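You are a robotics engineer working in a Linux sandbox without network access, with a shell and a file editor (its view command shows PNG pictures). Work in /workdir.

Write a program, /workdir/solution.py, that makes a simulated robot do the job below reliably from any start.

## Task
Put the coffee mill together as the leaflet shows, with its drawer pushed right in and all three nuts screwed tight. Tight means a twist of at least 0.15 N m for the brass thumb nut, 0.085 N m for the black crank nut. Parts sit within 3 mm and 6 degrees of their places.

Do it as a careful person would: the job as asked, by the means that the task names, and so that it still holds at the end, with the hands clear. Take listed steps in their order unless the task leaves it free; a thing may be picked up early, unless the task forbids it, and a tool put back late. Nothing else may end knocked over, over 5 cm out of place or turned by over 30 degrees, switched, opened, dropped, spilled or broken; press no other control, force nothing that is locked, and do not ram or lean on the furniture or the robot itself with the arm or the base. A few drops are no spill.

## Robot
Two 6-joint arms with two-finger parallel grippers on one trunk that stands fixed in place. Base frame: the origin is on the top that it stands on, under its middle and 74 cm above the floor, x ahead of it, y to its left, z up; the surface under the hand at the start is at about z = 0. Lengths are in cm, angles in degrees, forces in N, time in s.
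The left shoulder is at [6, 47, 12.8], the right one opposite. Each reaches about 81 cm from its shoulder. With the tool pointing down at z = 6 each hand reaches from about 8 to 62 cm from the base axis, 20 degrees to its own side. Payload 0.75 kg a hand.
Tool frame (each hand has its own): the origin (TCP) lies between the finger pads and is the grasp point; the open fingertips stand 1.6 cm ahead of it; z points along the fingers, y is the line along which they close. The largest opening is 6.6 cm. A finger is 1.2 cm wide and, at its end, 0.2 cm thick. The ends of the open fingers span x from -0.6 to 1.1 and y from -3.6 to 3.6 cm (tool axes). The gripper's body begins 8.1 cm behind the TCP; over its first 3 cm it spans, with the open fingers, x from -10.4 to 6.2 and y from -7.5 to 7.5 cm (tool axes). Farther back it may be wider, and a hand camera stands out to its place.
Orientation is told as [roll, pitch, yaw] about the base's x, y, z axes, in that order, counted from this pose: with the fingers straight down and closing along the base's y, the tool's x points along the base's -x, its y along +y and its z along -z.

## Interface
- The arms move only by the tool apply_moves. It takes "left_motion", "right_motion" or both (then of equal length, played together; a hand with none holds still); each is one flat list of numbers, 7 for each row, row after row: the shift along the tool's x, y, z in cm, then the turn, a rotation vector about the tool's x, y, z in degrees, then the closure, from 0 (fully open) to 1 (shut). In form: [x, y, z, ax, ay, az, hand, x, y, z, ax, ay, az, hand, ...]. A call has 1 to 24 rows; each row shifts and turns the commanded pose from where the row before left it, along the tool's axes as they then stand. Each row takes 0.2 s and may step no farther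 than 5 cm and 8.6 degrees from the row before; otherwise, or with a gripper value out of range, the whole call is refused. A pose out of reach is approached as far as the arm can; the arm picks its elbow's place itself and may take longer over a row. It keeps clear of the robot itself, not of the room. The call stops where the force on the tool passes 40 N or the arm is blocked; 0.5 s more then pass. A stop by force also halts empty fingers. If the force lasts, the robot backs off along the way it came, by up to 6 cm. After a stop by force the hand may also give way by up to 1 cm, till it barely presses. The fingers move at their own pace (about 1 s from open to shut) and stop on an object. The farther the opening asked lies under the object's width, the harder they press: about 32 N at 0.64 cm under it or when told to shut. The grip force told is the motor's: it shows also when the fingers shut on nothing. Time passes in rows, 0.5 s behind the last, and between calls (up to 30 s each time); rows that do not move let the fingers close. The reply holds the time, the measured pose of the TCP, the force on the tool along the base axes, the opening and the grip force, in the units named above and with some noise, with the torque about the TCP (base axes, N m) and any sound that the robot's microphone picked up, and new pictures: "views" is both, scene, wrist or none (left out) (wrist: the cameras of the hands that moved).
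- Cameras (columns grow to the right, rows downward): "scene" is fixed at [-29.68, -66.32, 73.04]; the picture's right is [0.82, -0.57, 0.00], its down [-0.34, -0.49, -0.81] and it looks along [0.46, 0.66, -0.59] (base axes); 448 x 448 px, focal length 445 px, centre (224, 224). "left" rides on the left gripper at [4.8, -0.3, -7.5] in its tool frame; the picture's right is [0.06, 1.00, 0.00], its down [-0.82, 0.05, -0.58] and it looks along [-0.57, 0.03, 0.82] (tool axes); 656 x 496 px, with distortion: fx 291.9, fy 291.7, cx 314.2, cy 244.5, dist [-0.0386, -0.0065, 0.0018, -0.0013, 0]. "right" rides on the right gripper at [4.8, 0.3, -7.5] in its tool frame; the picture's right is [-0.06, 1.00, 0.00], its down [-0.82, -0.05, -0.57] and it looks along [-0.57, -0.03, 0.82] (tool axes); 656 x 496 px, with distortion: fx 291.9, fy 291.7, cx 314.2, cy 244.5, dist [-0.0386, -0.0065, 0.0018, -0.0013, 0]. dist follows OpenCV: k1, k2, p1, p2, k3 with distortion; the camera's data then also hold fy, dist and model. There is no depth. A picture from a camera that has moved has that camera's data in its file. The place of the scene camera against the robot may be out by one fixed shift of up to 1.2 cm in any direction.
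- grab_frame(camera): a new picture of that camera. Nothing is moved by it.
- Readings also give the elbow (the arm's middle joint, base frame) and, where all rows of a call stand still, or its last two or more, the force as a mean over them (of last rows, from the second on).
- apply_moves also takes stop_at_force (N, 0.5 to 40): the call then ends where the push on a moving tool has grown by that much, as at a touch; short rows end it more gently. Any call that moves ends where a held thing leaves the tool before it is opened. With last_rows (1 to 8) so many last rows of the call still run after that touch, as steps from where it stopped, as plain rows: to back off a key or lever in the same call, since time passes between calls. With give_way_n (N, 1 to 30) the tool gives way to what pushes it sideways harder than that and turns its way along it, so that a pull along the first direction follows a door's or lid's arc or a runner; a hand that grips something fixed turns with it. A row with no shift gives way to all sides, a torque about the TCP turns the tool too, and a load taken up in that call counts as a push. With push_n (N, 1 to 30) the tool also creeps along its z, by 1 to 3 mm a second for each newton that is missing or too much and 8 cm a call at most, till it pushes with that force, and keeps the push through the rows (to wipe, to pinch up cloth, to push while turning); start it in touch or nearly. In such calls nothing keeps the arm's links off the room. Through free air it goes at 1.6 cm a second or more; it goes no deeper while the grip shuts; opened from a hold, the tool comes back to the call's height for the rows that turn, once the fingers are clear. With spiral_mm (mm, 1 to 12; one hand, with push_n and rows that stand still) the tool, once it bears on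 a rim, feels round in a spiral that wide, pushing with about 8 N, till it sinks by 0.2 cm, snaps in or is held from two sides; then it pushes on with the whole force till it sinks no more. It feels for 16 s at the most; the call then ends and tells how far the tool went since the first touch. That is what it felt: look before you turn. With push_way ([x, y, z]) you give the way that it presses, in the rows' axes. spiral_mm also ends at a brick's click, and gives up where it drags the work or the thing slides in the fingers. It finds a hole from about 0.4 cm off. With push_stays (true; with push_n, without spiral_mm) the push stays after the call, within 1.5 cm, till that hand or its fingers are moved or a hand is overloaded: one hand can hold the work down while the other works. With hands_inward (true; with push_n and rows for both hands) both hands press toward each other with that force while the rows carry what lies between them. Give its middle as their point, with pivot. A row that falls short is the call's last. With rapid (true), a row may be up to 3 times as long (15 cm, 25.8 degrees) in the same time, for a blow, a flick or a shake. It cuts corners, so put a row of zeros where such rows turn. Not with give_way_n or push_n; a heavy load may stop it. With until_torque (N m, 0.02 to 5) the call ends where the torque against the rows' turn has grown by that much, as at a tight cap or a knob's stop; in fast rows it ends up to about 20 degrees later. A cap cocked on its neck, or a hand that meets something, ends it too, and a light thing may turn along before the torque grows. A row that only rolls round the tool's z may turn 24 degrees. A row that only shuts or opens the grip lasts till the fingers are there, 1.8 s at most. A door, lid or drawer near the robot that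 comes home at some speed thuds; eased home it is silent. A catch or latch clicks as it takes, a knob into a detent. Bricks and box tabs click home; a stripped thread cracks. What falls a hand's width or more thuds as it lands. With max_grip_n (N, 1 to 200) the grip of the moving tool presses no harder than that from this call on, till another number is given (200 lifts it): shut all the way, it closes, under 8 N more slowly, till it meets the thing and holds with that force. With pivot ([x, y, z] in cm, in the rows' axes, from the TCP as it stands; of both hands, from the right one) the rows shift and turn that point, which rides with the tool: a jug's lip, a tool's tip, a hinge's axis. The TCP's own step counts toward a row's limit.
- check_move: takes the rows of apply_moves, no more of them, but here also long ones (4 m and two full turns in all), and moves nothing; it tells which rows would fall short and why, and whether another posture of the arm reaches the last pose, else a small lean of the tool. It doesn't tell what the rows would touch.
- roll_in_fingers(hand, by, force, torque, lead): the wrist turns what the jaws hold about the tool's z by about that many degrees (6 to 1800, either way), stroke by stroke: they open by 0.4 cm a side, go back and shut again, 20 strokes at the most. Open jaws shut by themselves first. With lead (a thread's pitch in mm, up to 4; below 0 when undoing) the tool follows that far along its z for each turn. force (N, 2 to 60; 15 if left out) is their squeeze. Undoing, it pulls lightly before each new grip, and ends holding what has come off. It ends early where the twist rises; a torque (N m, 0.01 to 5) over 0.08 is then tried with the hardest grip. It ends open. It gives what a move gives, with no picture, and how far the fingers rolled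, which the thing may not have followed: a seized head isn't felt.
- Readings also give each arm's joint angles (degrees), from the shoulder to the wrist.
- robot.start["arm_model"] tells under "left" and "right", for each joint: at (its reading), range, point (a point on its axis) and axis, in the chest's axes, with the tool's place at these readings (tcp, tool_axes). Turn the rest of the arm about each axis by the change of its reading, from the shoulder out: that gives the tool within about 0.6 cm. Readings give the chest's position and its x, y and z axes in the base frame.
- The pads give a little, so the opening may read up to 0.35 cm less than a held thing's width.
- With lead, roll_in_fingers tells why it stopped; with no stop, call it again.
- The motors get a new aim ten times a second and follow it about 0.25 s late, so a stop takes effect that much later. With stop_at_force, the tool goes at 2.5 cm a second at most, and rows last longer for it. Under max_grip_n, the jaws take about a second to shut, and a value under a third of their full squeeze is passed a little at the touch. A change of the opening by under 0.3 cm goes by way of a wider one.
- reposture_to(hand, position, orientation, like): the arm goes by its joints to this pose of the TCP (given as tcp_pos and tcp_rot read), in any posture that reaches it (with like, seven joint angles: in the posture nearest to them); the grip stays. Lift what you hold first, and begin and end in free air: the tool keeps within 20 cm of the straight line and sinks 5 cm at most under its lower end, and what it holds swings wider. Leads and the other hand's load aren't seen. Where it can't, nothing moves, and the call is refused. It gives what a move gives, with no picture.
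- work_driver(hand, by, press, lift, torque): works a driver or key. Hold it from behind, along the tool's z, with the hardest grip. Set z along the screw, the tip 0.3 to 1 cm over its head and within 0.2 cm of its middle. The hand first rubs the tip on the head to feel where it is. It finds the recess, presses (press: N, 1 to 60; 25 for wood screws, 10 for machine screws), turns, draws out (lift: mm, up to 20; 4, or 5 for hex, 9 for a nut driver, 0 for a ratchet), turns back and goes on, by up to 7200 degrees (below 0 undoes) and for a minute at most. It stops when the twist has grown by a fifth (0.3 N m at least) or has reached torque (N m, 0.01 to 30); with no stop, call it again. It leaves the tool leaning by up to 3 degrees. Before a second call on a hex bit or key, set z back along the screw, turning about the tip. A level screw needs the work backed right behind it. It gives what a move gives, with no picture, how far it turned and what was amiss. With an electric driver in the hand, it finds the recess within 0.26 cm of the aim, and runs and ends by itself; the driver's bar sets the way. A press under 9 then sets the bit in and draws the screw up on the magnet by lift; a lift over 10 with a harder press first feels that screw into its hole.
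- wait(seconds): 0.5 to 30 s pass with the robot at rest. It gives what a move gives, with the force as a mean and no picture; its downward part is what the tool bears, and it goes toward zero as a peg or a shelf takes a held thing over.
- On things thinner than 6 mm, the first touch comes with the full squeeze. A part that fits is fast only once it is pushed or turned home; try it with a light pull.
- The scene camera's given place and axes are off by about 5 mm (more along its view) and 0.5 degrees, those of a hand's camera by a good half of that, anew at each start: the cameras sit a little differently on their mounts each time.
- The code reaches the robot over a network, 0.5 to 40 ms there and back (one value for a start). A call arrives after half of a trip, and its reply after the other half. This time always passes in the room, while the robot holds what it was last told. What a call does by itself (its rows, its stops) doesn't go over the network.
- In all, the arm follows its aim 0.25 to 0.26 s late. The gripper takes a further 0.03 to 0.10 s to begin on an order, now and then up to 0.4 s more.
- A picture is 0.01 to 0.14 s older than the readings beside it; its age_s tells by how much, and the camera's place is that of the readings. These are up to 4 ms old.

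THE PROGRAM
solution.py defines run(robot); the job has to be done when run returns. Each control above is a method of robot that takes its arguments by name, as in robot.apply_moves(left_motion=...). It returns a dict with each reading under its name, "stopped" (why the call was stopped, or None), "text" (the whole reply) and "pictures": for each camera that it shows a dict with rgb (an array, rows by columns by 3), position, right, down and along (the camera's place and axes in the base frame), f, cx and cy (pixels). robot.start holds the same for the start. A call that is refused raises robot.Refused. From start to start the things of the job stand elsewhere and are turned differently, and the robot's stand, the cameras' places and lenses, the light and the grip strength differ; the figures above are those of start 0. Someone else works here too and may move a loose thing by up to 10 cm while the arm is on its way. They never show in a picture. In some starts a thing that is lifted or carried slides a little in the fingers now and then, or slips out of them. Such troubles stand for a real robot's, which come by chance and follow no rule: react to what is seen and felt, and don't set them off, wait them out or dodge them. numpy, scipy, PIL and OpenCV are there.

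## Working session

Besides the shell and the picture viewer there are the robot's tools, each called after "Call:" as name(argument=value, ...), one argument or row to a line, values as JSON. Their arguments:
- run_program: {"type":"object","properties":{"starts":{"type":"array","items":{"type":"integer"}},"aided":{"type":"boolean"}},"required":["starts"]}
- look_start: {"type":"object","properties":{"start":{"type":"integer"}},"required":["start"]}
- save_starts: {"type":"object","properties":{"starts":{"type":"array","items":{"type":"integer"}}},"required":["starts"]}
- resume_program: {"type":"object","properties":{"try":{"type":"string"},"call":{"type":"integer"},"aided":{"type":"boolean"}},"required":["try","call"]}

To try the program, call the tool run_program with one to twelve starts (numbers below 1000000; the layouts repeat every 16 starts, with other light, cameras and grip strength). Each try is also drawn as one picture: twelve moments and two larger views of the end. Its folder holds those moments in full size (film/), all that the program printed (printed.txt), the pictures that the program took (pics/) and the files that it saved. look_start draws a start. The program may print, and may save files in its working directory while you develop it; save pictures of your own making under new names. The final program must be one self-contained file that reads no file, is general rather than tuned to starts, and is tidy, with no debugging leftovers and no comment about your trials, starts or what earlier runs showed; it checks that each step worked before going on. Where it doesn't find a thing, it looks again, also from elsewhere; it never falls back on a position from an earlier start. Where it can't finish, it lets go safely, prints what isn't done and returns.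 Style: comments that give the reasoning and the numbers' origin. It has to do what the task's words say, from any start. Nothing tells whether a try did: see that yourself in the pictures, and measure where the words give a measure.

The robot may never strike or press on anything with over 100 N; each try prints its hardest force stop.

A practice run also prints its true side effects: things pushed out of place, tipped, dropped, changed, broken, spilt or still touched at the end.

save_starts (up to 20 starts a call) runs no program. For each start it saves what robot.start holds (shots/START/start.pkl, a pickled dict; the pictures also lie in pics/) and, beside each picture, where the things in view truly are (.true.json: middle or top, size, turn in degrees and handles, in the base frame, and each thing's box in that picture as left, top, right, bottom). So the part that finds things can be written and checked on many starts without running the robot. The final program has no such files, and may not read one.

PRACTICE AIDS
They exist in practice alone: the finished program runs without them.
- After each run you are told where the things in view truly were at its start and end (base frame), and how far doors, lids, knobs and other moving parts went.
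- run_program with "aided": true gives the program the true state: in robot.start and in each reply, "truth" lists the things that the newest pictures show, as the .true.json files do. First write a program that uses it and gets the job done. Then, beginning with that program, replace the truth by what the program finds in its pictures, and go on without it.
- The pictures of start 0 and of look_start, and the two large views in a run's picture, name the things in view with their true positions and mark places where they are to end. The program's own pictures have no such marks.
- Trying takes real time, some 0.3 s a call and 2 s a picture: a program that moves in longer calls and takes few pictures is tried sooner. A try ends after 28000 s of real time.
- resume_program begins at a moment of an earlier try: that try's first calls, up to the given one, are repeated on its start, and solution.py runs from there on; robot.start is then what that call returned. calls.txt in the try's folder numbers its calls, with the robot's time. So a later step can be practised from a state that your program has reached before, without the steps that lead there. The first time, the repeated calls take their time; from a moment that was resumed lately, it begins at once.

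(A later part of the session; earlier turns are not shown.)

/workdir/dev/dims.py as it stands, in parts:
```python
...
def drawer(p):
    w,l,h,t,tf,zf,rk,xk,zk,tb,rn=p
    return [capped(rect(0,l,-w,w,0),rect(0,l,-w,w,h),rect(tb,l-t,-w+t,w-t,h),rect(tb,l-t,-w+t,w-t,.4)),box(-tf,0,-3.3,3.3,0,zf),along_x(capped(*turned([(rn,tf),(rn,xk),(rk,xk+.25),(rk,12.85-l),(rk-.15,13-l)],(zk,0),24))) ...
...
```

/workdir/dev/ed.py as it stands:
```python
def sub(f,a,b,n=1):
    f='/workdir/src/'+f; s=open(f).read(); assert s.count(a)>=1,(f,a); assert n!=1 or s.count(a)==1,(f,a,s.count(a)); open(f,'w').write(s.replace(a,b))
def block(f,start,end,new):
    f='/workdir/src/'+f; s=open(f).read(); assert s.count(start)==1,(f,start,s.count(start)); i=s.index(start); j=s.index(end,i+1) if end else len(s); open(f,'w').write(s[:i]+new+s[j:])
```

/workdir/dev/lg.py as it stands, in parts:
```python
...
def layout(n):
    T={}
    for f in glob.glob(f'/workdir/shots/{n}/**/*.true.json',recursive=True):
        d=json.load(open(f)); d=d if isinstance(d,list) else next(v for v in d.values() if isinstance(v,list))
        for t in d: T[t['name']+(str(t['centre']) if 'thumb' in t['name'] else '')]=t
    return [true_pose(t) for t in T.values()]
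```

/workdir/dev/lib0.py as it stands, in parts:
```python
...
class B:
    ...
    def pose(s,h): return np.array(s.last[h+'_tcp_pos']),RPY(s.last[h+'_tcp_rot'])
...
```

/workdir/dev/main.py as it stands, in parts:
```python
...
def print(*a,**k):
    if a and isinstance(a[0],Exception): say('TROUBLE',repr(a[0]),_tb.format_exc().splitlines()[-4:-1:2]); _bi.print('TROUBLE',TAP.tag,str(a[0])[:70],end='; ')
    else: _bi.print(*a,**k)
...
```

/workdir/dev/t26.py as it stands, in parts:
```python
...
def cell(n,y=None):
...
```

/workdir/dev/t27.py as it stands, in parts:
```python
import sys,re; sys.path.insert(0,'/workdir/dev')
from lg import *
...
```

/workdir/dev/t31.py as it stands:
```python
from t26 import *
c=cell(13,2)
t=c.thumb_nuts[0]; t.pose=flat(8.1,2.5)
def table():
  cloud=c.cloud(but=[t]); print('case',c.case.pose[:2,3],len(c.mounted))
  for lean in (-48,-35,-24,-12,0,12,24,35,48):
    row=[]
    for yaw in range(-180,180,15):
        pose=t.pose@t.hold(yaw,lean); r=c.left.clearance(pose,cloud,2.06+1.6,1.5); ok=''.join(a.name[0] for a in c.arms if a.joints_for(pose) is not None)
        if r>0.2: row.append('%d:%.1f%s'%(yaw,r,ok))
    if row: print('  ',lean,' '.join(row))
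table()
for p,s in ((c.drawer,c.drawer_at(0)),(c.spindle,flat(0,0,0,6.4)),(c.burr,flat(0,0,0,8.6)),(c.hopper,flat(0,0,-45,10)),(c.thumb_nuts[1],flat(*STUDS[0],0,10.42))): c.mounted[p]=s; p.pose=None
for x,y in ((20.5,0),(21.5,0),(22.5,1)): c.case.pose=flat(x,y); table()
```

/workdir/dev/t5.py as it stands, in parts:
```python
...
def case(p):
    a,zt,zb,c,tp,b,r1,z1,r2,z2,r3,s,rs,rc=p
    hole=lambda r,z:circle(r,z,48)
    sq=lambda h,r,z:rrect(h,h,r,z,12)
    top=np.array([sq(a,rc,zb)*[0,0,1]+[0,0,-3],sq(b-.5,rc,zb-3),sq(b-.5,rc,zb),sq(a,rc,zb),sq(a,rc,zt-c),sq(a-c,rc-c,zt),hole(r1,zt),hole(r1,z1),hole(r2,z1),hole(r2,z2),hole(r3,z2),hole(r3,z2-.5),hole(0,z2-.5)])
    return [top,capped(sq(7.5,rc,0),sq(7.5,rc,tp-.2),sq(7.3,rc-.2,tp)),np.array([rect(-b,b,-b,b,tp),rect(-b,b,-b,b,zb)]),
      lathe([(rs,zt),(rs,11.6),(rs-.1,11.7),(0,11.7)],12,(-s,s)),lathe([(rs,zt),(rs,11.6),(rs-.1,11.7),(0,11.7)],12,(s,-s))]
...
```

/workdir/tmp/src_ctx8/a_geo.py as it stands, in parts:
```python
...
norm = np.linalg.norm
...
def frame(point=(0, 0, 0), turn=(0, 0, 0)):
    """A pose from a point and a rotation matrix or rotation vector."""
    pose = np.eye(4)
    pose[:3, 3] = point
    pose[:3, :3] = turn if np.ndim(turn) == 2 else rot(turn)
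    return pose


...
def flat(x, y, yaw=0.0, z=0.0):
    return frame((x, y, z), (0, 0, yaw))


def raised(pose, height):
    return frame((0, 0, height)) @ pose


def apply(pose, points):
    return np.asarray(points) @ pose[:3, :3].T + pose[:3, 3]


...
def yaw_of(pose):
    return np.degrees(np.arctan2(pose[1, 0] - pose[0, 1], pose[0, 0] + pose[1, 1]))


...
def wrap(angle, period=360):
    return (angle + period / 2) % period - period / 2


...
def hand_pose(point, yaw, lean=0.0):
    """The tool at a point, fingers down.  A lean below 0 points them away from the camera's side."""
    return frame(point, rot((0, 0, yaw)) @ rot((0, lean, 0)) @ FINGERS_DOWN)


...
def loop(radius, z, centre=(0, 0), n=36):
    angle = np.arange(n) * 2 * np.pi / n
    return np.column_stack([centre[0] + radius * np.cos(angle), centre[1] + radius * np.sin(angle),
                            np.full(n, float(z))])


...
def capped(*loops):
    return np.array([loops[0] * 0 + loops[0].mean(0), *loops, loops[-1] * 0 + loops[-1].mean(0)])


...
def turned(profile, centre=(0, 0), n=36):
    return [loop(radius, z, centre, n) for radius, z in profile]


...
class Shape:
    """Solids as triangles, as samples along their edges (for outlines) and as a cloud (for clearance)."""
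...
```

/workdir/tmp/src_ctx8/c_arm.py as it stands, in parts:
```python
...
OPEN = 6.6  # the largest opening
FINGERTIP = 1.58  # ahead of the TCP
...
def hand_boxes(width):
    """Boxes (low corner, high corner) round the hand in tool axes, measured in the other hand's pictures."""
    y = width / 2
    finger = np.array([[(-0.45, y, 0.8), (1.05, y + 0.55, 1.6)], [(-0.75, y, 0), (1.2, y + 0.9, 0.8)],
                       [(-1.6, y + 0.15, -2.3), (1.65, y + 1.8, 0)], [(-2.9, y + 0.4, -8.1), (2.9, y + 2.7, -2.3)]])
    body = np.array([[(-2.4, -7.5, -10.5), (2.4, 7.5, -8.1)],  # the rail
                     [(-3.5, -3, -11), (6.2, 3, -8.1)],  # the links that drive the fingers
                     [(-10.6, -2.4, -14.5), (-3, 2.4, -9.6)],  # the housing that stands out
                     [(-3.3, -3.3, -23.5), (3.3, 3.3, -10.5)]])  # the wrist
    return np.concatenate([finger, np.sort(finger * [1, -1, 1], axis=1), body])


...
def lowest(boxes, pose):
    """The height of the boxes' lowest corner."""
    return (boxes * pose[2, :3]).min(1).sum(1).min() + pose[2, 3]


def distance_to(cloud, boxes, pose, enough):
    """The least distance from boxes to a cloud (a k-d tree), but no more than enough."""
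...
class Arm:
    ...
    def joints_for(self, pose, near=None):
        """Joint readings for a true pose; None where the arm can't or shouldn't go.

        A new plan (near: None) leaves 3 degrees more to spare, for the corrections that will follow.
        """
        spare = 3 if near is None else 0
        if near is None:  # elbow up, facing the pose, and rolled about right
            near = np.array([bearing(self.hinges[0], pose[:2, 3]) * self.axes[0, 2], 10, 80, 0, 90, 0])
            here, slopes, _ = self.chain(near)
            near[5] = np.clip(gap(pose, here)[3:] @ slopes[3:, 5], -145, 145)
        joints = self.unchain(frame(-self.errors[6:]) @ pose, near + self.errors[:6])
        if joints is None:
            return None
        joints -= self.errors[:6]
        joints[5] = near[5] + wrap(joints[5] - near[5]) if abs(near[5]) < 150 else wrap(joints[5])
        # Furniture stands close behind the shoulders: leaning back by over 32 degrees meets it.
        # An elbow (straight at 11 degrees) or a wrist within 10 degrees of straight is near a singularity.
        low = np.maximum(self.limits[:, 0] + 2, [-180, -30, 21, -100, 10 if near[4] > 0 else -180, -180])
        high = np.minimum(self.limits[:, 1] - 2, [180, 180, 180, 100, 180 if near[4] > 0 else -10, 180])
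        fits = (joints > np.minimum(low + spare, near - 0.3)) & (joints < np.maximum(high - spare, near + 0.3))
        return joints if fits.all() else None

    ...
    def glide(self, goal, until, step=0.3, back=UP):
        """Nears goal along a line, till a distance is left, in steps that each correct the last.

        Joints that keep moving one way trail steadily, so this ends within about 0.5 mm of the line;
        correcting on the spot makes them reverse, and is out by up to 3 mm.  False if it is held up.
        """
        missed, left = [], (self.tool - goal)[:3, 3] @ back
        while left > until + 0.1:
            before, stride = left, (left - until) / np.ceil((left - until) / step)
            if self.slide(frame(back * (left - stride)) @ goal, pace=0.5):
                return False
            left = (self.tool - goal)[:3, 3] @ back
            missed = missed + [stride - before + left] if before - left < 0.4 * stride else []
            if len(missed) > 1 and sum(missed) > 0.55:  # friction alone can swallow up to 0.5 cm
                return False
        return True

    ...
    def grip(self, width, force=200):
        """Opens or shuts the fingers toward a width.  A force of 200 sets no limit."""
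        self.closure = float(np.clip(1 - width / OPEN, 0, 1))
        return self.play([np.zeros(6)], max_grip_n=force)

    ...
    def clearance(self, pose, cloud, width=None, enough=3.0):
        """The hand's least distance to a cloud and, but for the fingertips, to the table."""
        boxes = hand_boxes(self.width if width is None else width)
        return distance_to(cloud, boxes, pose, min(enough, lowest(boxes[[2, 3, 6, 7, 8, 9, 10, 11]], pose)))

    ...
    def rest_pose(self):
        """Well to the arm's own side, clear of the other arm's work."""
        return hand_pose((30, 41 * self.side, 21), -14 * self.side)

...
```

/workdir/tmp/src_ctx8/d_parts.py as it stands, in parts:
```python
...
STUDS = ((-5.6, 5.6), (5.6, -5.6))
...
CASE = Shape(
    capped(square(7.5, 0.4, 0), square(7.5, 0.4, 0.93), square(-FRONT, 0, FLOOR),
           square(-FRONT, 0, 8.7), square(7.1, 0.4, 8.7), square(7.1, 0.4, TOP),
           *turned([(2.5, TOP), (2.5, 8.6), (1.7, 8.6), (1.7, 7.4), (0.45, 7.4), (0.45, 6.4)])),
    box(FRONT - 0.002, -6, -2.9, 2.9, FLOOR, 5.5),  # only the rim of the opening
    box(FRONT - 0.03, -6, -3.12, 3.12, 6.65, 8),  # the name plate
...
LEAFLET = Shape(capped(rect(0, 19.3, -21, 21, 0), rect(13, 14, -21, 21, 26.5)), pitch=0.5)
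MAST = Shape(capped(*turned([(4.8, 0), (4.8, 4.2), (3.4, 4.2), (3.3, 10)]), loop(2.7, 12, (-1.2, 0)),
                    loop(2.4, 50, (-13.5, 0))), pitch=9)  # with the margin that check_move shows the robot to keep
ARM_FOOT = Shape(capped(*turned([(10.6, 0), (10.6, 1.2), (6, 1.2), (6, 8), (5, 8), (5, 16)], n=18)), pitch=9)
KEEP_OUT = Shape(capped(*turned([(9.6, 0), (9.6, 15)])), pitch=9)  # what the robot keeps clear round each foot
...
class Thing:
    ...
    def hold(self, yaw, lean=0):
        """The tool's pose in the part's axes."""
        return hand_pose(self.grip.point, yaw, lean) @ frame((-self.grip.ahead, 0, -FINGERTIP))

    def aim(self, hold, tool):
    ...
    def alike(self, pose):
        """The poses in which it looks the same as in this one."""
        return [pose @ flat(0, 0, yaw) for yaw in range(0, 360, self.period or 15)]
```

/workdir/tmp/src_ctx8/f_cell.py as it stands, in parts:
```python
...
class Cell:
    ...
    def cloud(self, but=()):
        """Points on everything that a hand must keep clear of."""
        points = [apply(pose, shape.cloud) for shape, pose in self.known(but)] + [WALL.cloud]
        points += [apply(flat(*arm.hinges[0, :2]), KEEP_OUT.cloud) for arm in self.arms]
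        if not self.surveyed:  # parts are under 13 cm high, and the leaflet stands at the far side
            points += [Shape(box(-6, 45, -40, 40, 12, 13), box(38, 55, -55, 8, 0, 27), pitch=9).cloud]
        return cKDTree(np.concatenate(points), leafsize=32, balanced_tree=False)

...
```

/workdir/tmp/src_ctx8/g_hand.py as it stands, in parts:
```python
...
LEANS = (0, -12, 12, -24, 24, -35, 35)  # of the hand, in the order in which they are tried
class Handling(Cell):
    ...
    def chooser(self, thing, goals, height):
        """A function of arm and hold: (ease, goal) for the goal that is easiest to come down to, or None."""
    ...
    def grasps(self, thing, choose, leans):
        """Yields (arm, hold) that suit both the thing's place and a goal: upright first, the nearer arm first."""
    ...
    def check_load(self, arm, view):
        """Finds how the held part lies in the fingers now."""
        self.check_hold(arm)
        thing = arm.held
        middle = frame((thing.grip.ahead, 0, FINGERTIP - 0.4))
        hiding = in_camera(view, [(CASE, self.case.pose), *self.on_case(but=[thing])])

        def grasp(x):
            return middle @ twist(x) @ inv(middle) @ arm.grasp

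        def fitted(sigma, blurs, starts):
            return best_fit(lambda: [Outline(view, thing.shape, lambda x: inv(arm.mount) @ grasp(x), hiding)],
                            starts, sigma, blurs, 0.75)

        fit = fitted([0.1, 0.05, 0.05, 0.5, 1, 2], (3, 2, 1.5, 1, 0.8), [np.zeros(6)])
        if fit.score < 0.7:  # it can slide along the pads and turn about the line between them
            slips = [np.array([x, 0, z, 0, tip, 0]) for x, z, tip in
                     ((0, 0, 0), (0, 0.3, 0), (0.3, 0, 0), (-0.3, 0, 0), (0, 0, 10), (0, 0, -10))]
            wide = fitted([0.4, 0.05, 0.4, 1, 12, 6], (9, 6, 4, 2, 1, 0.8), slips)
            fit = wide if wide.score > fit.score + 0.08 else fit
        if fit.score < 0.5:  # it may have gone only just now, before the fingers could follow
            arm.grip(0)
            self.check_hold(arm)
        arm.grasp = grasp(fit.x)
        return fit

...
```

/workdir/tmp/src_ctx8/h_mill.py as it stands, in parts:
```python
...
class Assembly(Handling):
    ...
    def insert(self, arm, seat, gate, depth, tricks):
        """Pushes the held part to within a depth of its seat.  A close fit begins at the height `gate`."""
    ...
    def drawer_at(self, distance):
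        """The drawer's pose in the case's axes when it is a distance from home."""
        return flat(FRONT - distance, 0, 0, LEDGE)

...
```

```bash
cd /workdir; cat > tmp/ed1.py <<'EOF'
import sys; sys.path.insert(0,'/workdir/dev')
from ed import *
# furniture
sub('c_arm.py','''        # Furniture stands close behind the shoulders: leaning back by over 32 degrees meets it.
''','''        # Furniture stands close by: leaning back, the right arm meets it at 25 degrees, the left at 32.
''')
sub('c_arm.py','''[-180, -30, 21, -100,''','''[-180, -27 - 3 * self.side, 21, -100,''')
sub('c_arm.py','''hand_pose((30, 41 * self.side, 21)''','''hand_pose((31.5, 41 * self.side, 21)''')
# camera box
sub('c_arm.py','''                     [(-3.5, -3, -11), (6.2, 3, -8.1)],  # the links that drive the fingers
''','''                     [(-3.5, -3, -11), (6.2, 3, -8.1)],  # the links that drive the fingers
                     [(3.3, -2.1, -8.1), (6.2, 2.1, -6.9)],  # the camera
''')
sub('c_arm.py','''lowest(boxes[[2, 3, 6, 7, 8, 9, 10, 11]], pose)''','''lowest(boxes[boxes[:, 0, 2] < 0], pose)''')
# glide
sub('c_arm.py','''            if len(missed) > 1 and sum(missed) > 0.55:  # friction alone can swallow up to 0.5 cm
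                return False
''','''            if len(missed) > 1 and left < until + 0.25:  # as good as there, and perhaps in touch
                break
            if len(missed) > 1 and sum(missed) > 0.55:  # friction alone can swallow up to 0.5 cm
                return False
''')
# mast
block('d_parts.py','MAST = Shape(','ARM_FOOT','''MAST = Shape(capped(*turned([(4.7, 0), (4.7, 4.2), (2.7, 4.5)]), loop(2.7, 10, (-0.7, 0)), loop(2.1, 14, (-1.9, 0)),
                    loop(1.8, 50, (-13, 0))), pitch=9)  # with the margin that check_move shows the robot to keep
''')
sub('d_parts.py','''        """The tool's pose in the part's axes."""
        return hand_pose(self.grip.point, yaw, lean) @ frame((-self.grip.ahead, 0, -FINGERTIP))
''','''        """The tool's pose in the part's axes.  Leaning dips a corner of the fingertips, which must clear the table."""
        x, y, z = self.grip.point
        z = max(z, min(z, 0.5) + 0.7 * abs(np.sin(np.radians(lean))))
        return hand_pose((x, y, z), yaw, lean) @ frame((-self.grip.ahead, 0, -FINGERTIP))
''')
# check_load
sub('g_hand.py','''            wide = fitted([0.4, 0.05, 0.4, 1, 12, 6], (9, 6, 4, 2, 1, 0.8), slips)
''','''            tells = fit.count > 100  # an outline as small as the crank nut's dome tells neither tilt nor distance
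            wide = fitted([0.4, 0.05, 0.4, 1, 12, 6] if tells else [0.03, 0.05, 0.4, 0.5, 0.5, 2], (9, 6, 4, 2, 1, 0.8), slips)
''')
EOF
python tmp/ed1.py; python dev/t27.py | tail -2; python dev/t31.py
```

```text
[-1.43 -0.55 -0.04  0.19  0.47  0.65  1.25]
[((3, -45, 0, -90), np.float64(0.6)), ((3, -45, -24, -45), np.float64(0.4)), ((3, -45, 24, -90), np.float64(0.4)), ((3, -45, 24, -45), np.float64(0.7)), ((3, 0, 0, -90), np.float64(0.4)), ((3, 0, 0, -45), np.float64(0.3)), ((3, 0, -24, -90), np.float64(0.5)), ((3, 0, 24, -90), np.float64(0.6)), ((3, 45, 0, -90), np.float64(0.7)), ((3, 45, 0, -45), np.float64(0.3)), ((3, 45, -24, -90), np.float64(0.3)), ((3, 45, -24, -45), np.float64(0.5)), ((3, 45, 24, -45), np.float64(0.3)), ((3, 90, 0, -90), np.float64(0.7)), ((3, 135, 24, -45), np.float64(1.2)), ((3, 180, 0, -90), np.float64(0.5)), ((3, 180, 0, -45), np.float64(0.3)), ((3, 180, -24, -90), np.float64(0.5)), ((3, 180, 24, -90), np.float64(0.5)), ((8, -45, 24, -90), np.float64(0.9)), ((8, 0, 24, -45), np.float64(0.9)), ((8, 135, 0, -45), np.float64(0.3)), ((8, 135, 24, -45), np.float64(0.4)), ((8, 180, -24, -45), np.float64(0.7)), ((14, 45, 24, -90), np.float64(0.4)), ((14, 135, 24, -45), np.float64(0.3)), ((14, 180, 24, 0), np.float64(0.7)), ((20, -45, 24, -45), np.float64(0.3)), ((20, 45, 0, -90), np.float64(0.3)), ((28, 135, 0, -90), np.float64(0.4))]
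case [18.5  2. ] 0
case [20.5  0. ] 5
   -48 -90:0.5 -75:0.2
   48 90:0.5 105:0.2
case [21.5  0. ] 5
   -48 -90:0.5 -75:0.2
   0 -135:0.3lr -120:0.4lr 60:0.4lr
   48 90:0.5 105:0.2
case [22.5  1. ] 5
   -48 -90:0.3 -75:0.2
   0 -135:0.3lr -120:0.4lr 60:0.4lr 150:0.2lr
   48 90:0.3 105:0.2
```

```bash
cd /workdir; cat > dev/mc.py <<'EOF'
"""Monte Carlo: is there a grasp for a part that has been moved?  mc.py dx count"""
from t26 import *
import collections
dx=float(sys.argv[1]); N=int(sys.argv[2]); rng=np.random.default_rng(1); only=sys.argv[3:] 
def seat(z,yaw=-90): return flat(0,0,yaw,z)
stat=collections.Counter()
for n in range(16):
    c=cell(n,2 if n%2 else -3)
    c.case.pose=frame((dx,-np.clip(c.case.pose[1,3],-2,2),0))@c.case.pose
    c.drawer.pose=None; c.mounted[c.drawer]=c.drawer_at(0)
    gap0=distance_to(c.cloud(but=[c.case,c.drawer]),CASE.bounds[None],c.case.pose,9)
    print('layout',n,'gap %.1f'%gap0,[t.name for t in c.loose if t.pose is None and t is not c.drawer],flush=True)
    for part,s,h in [(c.spindle,seat(6.4),5.1),(c.burr,seat(8.6),11.2),(c.hopper,seat(10,-45),9.8),(c.thumb_nuts[0],flat(*STUDS[0],0,10.42),2.8),(c.thumb_nuts[1],flat(*STUDS[1],0,10.42),2.8),(c.bush,seat(13.2),6.6),(c.cover,seat(14),5.8),(c.collar,seat(15.25),4.5),(c.crank,seat(16.15),3.6),(c.crank_nut,seat(17.08),2.7)]:
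        home=part.pose
        if home is not None and (not only or part.name in only):
            choose=c.chooser(part,[c.case.pose@q for q in part.alike(s)],h); bh=c.block.pose
            body=c.block if part is c.spindle else part
            others=c.cloud(but=[part,body])
            for k in range(N+1):
                for _ in range(50):
                    a=rng.uniform(0,6.283); m=rng.uniform(6,10)*np.array([np.cos(a),np.sin(a),0])*(k>0)
                    p=frame(m)@home@flat(0,0,rng.uniform(-25,25)*(k>0))
                    pts=apply(p if body is part else raised(p,-.7),body.shape.cloud)
                    if k==0 or (others.query(pts)[0].min()>1.5 and pts[:,0].min()>-6 and norm(p[:2,3])>7 and np.abs(p[:2,3]-c.case.pose[:2,3]).max()>8): break
                part.pose=p
                if body is not part: c.block.pose=raised(p,-.7)
                g=next(c.grasps(part,choose,LEANS),None); kind='direct'
                if not g: g=next(c.grasps(part,None,LEANS),None); kind='anyhow' if g else 'NONE'
                stat[kind,k>0]+=1
                if kind!='direct': print('   ',part.name,'moved' if k else 'HOME',p[:2,3].round(1),'%.0f'%yaw_of(p),kind,flush=True)
            c.block.pose=bh
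        part.pose=None; c.mounted[part]=s
print(stat)
EOF
cd dev; (time OMP_NUM_THREADS=1 python mc.py 0 3 > ../tmp/mc0.txt 2>&1) 2>&1 | grep real & (OMP_NUM_THREADS=1 python mc.py 3 3 > ../tmp/mc3.txt 2>&1); wait; cat ../tmp/mc0.txt; echo; cat ../tmp/mc3.txt
```

```text
real	6m1.368s
layout 0 gap 0.9 []
layout 1 gap 1.3 ['ring burr']
    thumb nut moved [ 8.1 -2.9] -88 NONE
    thumb nut moved [ 8.4 -4. ] -87 NONE
    cover moved [ 31.1 -12.7] -64 NONE
layout 2 gap 3.4 ['thumb nut']
layout 3 gap 2.8 []
    thumb nut moved [ 6.9 -2.4] -98 NONE
layout 4 gap 1.2 []
layout 5 gap 2.5 []
layout 6 gap 3.1 ['spindle block', 'spindle']
layout 7 gap 3.5 []
layout 8 gap 3.9 []
layout 9 gap 5.4 ['thumb nut']
layout 10 gap 4.6 []
layout 11 gap 1.5 []
layout 12 gap 1.5 []
layout 13 gap 0.8 ['crank nut']
    thumb nut HOME [8.1 2.5] -94 NONE
layout 14 gap 1.3 ['crank nut', 'thumb nut']
layout 15 gap 1.8 []
    cover moved [ 30.8 -17.8] -72 NONE
Counter({('direct', True): 454, ('direct', False): 152, ('NONE', True): 5, ('NONE', False): 1})

layout 0 gap 0.9 []
    thumb nut moved [8.7 0.9] -104 NONE
layout 1 gap 1.3 ['ring burr']
    cover moved [ 31.1 -12.7] -64 NONE
layout 2 gap 2.9 ['thumb nut']
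layout 3 gap 0.8 []
    thumb nut moved [ 6.9 -2.4] -98 NONE
    cover moved [ 28.  -11.5] -91 NONE
layout 4 gap 1.2 []
layout 5 gap 1.7 []
layout 6 gap 3.1 ['spindle block', 'spindle']
    cover moved [28.7 -9.1] -86 NONE
    cover moved [28.3 -7.7] -92 NONE
layout 7 gap 1.7 []
layout 8 gap 3.3 []
layout 9 gap 5.3 ['thumb nut']
layout 10 gap 3.1 []
    thumb nut moved [ 6.8 -3.9] -44 NONE
layout 11 gap 1.1 []
layout 12 gap 1.5 []
layout 13 gap 0.8 ['crank nut']
    crank moved [ 9.3 -3.9] -76 NONE
layout 14 gap 1.2 ['crank nut', 'thumb nut']
layout 15 gap 1.6 []
    cover moved [22.9 -6.8] -66 NONE
Counter({('direct', True): 450, ('direct', False): 153, ('NONE', True): 9})
```

```bash
cd /workdir/dev; cat > t36.py <<'EOF'
from lg import *
for n in range(16):
    print(n,' '.join('%s(%.1f,%.1f%s)'%(k.split()[-1][:4] if 'nut' not in k else k[0]+'nut',*p[:2,3],',%.0f'%yaw_of(p) if k in('drawer','steel crank','case','iron hopper') else '') for k,p in sorted(layout(n),key=lambda e:e[0]) if k not in('spindle',)))
EOF
python t36.py; ls ../shots; ls ../runs | sed 's/.*start//' | sort -n | uniq -c | tr '\n' ' '
```

```text
0 bush(14.3,-25.2) coll(18.8,-30.9) cove(23.4,-15.8) cnut(2.6,-12.1) draw(5.1,15.5,2) hopp(27.8,21.8,-92) leaf(31.6,-26.1) burr(12.3,27.6) cran(14.1,-14.4,-98) tnut(8.4,-8.2) tnut(-2.2,-17.1)
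1 bush(20.2,-20.6) coll(20.5,-26.7) cove(23.8,-13.1) cnut(2.5,-28.1) draw(6.5,16.7,0) hopp(23.8,22.7,-95) leaf(31.5,-31.4) cran(15.7,-15.7,-87) tnut(9.2,-11.1) tnut(6.2,-18.8)
2 bush(2.5,-23.0) case(18.5,-3.0,0) coll(23.4,-31.6) cove(23.8,-19.0) cnut(4.9,-29.9) draw(8.5,11.6,5) hopp(38.1,8.9,-70) leaf(31.5,-27.3) burr(25.4,14.4) cran(9.4,-18.8,-76) tnut(6.6,-5.8)
3 bush(14.3,-26.9) case(18.5,2.0,0) coll(20.4,-27.1) cove(20.3,-15.2) cnut(14.5,-31.7) draw(-1.5,20.0,-1) hopp(27.1,21.5,-69) leaf(30.8,-25.5) burr(13.7,27.5) bloc(3.5,32.4) cran(8.1,-13.8,-86) tnut(2.6,-8.8) tnut(0.3,-16.4)
4 bush(11.7,-28.3) coll(20.3,-29.6) cove(23.2,-17.0) cnut(1.1,-25.0) draw(2.3,16.2,7) hopp(32.3,24.0,-91) leaf(31.7,-30.5) burr(14.2,27.4) cran(12.7,-14.2,-123) tnut(7.3,-5.5) tnut(-1.1,-18.9)
5 bush(5.2,-25.1) coll(21.4,-30.6) cove(19.8,-15.0) cnut(9.2,-31.5) draw(9.4,17.7,-2) hopp(37.1,13.5,-57) leaf(31.7,-22.4) burr(20.0,29.2) bloc(6.0,34.6) cran(9.6,-14.8,-111) tnut(1.1,-8.9) tnut(-3.6,-15.8)
6 bush(7.1,-23.3) coll(23.8,-29.6) cove(24.0,-16.7) cnut(0.1,-26.7) draw(5.8,19.3,-28) hopp(37.7,9.8,-101) leaf(31.1,-31.4) burr(14.5,28.9) cran(15.8,-16.7,-93) tnut(9.0,-14.0) tnut(1.5,-20.2)
7 bush(-0.2,-26.0) coll(19.5,-30.8) cove(23.6,-18.7) cnut(4.6,-19.3) draw(4.6,14.4,-15) hopp(34.9,6.2,-84) leaf(32.5,-33.4) burr(23.1,17.6) cran(15.3,-19.2,-100) tnut(6.5,-5.8) tnut(7.1,-27.2)
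8 bush(17.7,-37.2) coll(23.7,-33.0) cove(24.6,-18.0) cnut(1.3,-31.0) draw(12.1,16.0,0) hopp(37.3,10.6,-91) leaf(32.2,-26.6) burr(17.8,24.5) cran(13.7,-22.8,-117) tnut(12.2,-13.4) tnut(3.1,-10.9)
9 bush(13.4,-33.0) case(18.5,-3.0,0) coll(20.8,-33.6) cove(22.5,-22.4) cnut(3.3,-33.7) draw(-0.8,12.1,1) hopp(28.3,20.6,-99) leaf(31.7,-34.3) burr(9.8,27.9) cran(10.9,-22.1,-115) tnut(4.5,-8.0)
10 bush(25.3,-27.2) case(18.5,2.0,0) coll(25.1,-15.7) cove(36.3,-2.5) cnut(9.8,-31.6) draw(5.9,19.2,-11) hopp(24.8,21.9,-98) leaf(31.2,-30.8) burr(8.6,28.4) cran(14.1,-17.1,-95) tnut(1.9,-7.5) tnut(0.9,-16.3)
11 bush(3.1,-26.4) coll(23.3,-28.1) cove(21.6,-16.6) cnut(7.8,-29.9) draw(9.4,15.4,25) hopp(34.5,16.1,-87) leaf(30.4,-24.3) burr(24.6,31.8) cran(10.2,-14.0,-100) tnut(7.9,-5.3) tnut(-2.9,-17.2)
12 bush(20.0,-29.7) coll(25.3,-26.7) cove(22.7,-14.3) cnut(5.9,-24.7) draw(9.7,16.4,4) hopp(35.7,16.5,-119) leaf(30.4,-15.9) burr(20.5,26.5) cran(12.2,-15.1,-104) tnut(5.9,-13.7) tnut(1.0,-17.9)
13 bush(13.1,-29.0) case(18.5,2.0,0) coll(20.5,-24.7) cove(20.6,-12.6) draw(6.3,17.4,4) hopp(25.7,21.5,-90) leaf(31.0,-23.5) burr(16.4,30.1) bloc(5.6,29.0) cran(10.4,-13.2,-83) tnut(8.1,2.5) tnut(-0.4,-10.0)
14 bush(-0.3,-23.2) coll(16.7,-28.3) cove(21.2,-15.9) draw(4.2,15.3,5) hopp(33.3,14.3,-98) leaf(29.8,-29.0) burr(14.6,33.4) cran(11.6,-14.8,-96) tnut(-2.4,-16.9)
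15 bush(15.5,-32.7) coll(21.1,-29.0) cove(22.0,-16.7) cnut(6.9,-27.6) draw(-2.0,10.0,-1) hopp(25.9,22.2,-88) leaf(30.1,-22.8) burr(16.1,29.6) cran(11.4,-14.3,-81) tnut(3.1,-12.6) tnut(5.1,-20.4)
0
1
10
11
12
13
14
15
2
3
4
5
6
7
8
9
     13 0       6 1       9 2       8 3       5 4       4 5       2 6       4 7       5 8       3 9       4 10       2 11       2 12       3 13       2 14       1 15 
```

```bash
cd /workdir/dev; cat > t37.py <<'EOF'
from t26 import *
def seat(z,yaw=-90): return flat(0,0,yaw,z)
def rooms(c,t,leans=LEANS):
    cloud=c.cloud(but=[t]); out=[]
    for lean in leans:
        best=(-9,0,'')
        for yaw in t.grip.yaws:
            pose=t.pose@t.hold(yaw,lean); r=c.left.clearance(pose,cloud,min(OPEN,t.grip.width+1.6),1.5)
            if r>best[0]:
                ok=''.join(a.name[0] for a in c.arms if a.joints_for(pose) is not None and a.joints_for(raised(pose,3.5)) is not None)
                if ok: best=(r,wrap(yaw+yaw_of(t.pose)),ok)
            if best[0]>1.4: break
        out.append('%d:%.1f@%d%s'%(lean,*best) if best[0]>0 else '-')
        if best[0]>1: break
    return out
if __name__=='__main__':
  for n in range(16):
   for y in (2,-3):
    c=cell(n,y)
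    if abs(c.case.pose[1,3]-y)>1: continue
    o=rooms(c,c.drawer,[-15,0,12,24])
    print(n,y,'drawer',*o)
    c.case.pose=frame((0,-np.clip(c.case.pose[1,3],-2,2),0))@c.case.pose
    c.drawer.pose=None; c.mounted[c.drawer]=c.drawer_at(0)
    for part,s,h in [(c.spindle,seat(6.4),5.1),(c.burr,seat(8.6),11.2),(c.hopper,seat(10,-45),9.8),(c.thumb_nuts[0],flat(*STUDS[0],0,10.42),2.8),(c.thumb_nuts[1],flat(*STUDS[1],0,10.42),2.8),(c.bush,seat(13.2),6.6),(c.cover,seat(14),5.8),(c.collar,seat(15.25),4.5),(c.crank,seat(16.15),3.6),(c.crank_nut,seat(17.08),2.7)]:
        if part.pose is not None:
            o=rooms(c,part)
            if len(o)>1: print('      ',part.name,part.pose[:2,3],*o)
        part.pose=None; c.mounted[part]=s
EOF
OMP_NUM_THREADS=1 python t37.py
```

```text
0 2 drawer -15:1.5@2l
       spindle [ 1.5 29.5] - -12:1.5@101l
       thumb nut [ 8.4 -8.2] 0:0.1@0lr -12:1.3@0lr
       crank [ 14.05 -14.41] 0:1.0@-83r -12:1.5@82r
0 -3 drawer -15:1.5@2l
       spindle [ 1.5 29.5] - -12:1.5@101l
       thumb nut [ 8.4 -8.2] 0:0.1@0lr -12:1.2@0lr
       crank [ 14.05 -14.41] 0:0.0@97r -12:1.5@82r
1 2 drawer -15:1.5@0l
       spindle [ 1.1 28.6] - -12:1.5@114l
       thumb nut [  9.2 -11.1] 0:0.9@92r -12:1.5@77r
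       cover [ 23.8 -13.1] 0:0.2@-131r -12:1.3@139r
1 -3 drawer -15:1.5@0l
       spindle [ 1.1 28.6] - -12:1.5@114l
       thumb nut [  9.2 -11.1] 0:0.5@77lr -12:1.5@77r
       cover [ 23.8 -13.1] - -12:0.6@139r 12:1.0@-86r -24:1.5@94r
2 -3 drawer -15:1.5@5lr
       thumb nut [ 6.6 -5.8] 0:0.1@-23lr -12:0.1@67lr 12:0.1@-113lr -24:0.4@67r 24:0.4@-113r -35:0.6@67r 35:0.6@-113r
       crank nut [  4.9 -29.9] - -12:1.5@-137r
3 2 drawer -15:1.5@-1l
       spindle [ 3.5 32.4] - - 12:1.5@-103l
       thumb nut [ 2.6 -8.8] 0:0.8@71lr -12:1.5@71r
       crank nut [ 14.5 -31.7] - -12:1.5@-175r
4 2 drawer -15:1.5@7l
       thumb nut [ 7.3 -5.5] 0:0.1@-18lr - 12:0.0@177lr -24:0.6@57r 24:0.6@-123r -35:0.7@57r 35:0.7@-123r
4 -3 drawer -15:1.5@7l
       thumb nut [ 7.3 -5.5] - - 12:0.0@177lr -24:0.4@57r 24:0.4@-123r -35:0.7@57r 35:0.7@-123r
       crank [ 12.7  -14.18] 0:0.2@42r -12:1.5@57r
5 2 drawer -15:1.5@-2l
       spindle [ 6.  34.6] - - - -24:0.3@62l 24:1.5@-103l
       thumb nut [ 1.1 -8.9] 0:0.8@68lr -12:1.5@68r
       crank nut [  9.2 -31.5] - - 12:1.5@100r
5 -3 drawer -15:1.5@-2l
       spindle [ 6.  34.6] - - - -24:0.3@62l 24:1.5@-103l
       thumb nut [ 1.1 -8.9] 0:0.8@68lr -12:1.5@68r
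       cover [ 19.8 -15. ] 0:0.9@-86r -12:1.5@94r
       crank nut [  9.2 -31.5] - - 12:1.5@100r
6 2 drawer -15:1.5@-28l
6 -3 drawer -15:1.5@-28l
7 2 drawer -15:1.5@-15l
       thumb nut [ 6.5 -5.8] 0:0.4@-89l -12:0.4@91r 12:0.4@-89l -24:0.5@76r 24:0.5@-104r -35:0.4@61r 35:0.4@-119r
7 -3 drawer -15:1.5@-15l
       thumb nut [ 6.5 -5.8] 0:0.3@91r -12:0.3@91r 12:0.3@-89l -24:0.5@76r 24:0.5@-104r -35:0.4@61r 35:0.4@-119r
8 2 drawer -15:0.9@0l 0:0.9@0l 12:0.9@0l 24:0.0@0l
       bush [ 17.7 -37.2] - - 12:1.5@29r
       crank nut [  1.3 -31. ] - -12:1.1@-14r
8 -3 drawer -15:1.5@0l
       bush [ 17.7 -37.2] - - 12:1.5@29r
       crank nut [  1.3 -31. ] - -12:1.1@-14r
9 -3 drawer -15:1.5@1l
       thumb nut [ 4.5 -8. ] 0:0.7@79r -12:1.4@79r
       bush [ 13.4 -33. ] - - 12:1.5@105r
       crank nut [  3.3 -33.7] - - - - 24:1.3@82r
10 2 drawer -15:1.5@-11l
       spindle [ 0. 31.] - -12:1.5@88l
       thumb nut [ 1.9 -7.5] 0:0.2@70lr -12:0.6@70r 12:1.1@-65lr
       crank nut [  9.8 -31.6] - -12:0.3@-55r 12:1.5@95r
11 2 drawer -15:0.7@25l 0:0.8@25l 12:1.3@25l
       spindle [ 5.  30.6] - -12:1.5@115l
       thumb nut [ 7.9 -5.3] - -12:0.0@9lr 12:0.0@-171lr -24:0.4@54r 24:0.4@-126r -35:0.6@54r 35:0.6@-126r
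       crank nut [  7.8 -29.9] - -12:1.5@-154r
11 -3 drawer -15:1.5@25l
       spindle [ 5.  30.6] - -12:1.5@115l
       thumb nut [ 7.9 -5.3] - -12:0.0@9lr 12:0.0@-171lr -24:0.1@54r 24:0.1@-126r -35:0.6@54r 35:0.6@-126r
       crank nut [  7.8 -29.9] - -12:1.5@-154r
12 2 drawer -15:1.5@4l
       spindle [ 6.5 32. ] - - 12:1.5@-96l
12 -3 drawer -15:1.5@4l
       spindle [ 6.5 32. ] - - 12:1.5@-96l
       cover [ 22.7 -14.3] 0:0.4@-43r -12:1.3@137r
13 2 drawer -15:1.5@4l
       spindle [ 5.6 29. ] - -12:1.5@107l
       thumb nut [8.1 2.5] - - - - - - -
       cover [ 20.6 -12.6] 0:0.0@-138r -12:0.8@132r 12:1.5@-93r
14 2 drawer -15:1.5@5l
       ring burr [14.6 33.4] - -12:0.3@-179l 12:1.5@-104l
14 -3 drawer -15:1.5@5l
       ring burr [14.6 33.4] - -12:0.3@-179l 12:1.5@-104l
15 2 drawer -15:0.1@-1lr 0:0.1@-1lr - -
       spindle [ 5.7 30.8] - -12:1.5@74l
       bush [ 15.5 -32.7] - -12:1.5@179r
15 -3 drawer -15:0.1@-1lr 0:0.1@-1lr 12:0.1@-1lr 24:0.1@-1lr
       spindle [ 5.7 30.8] - -12:1.5@74l
       bush [ 15.5 -32.7] - -12:1.5@179r
```

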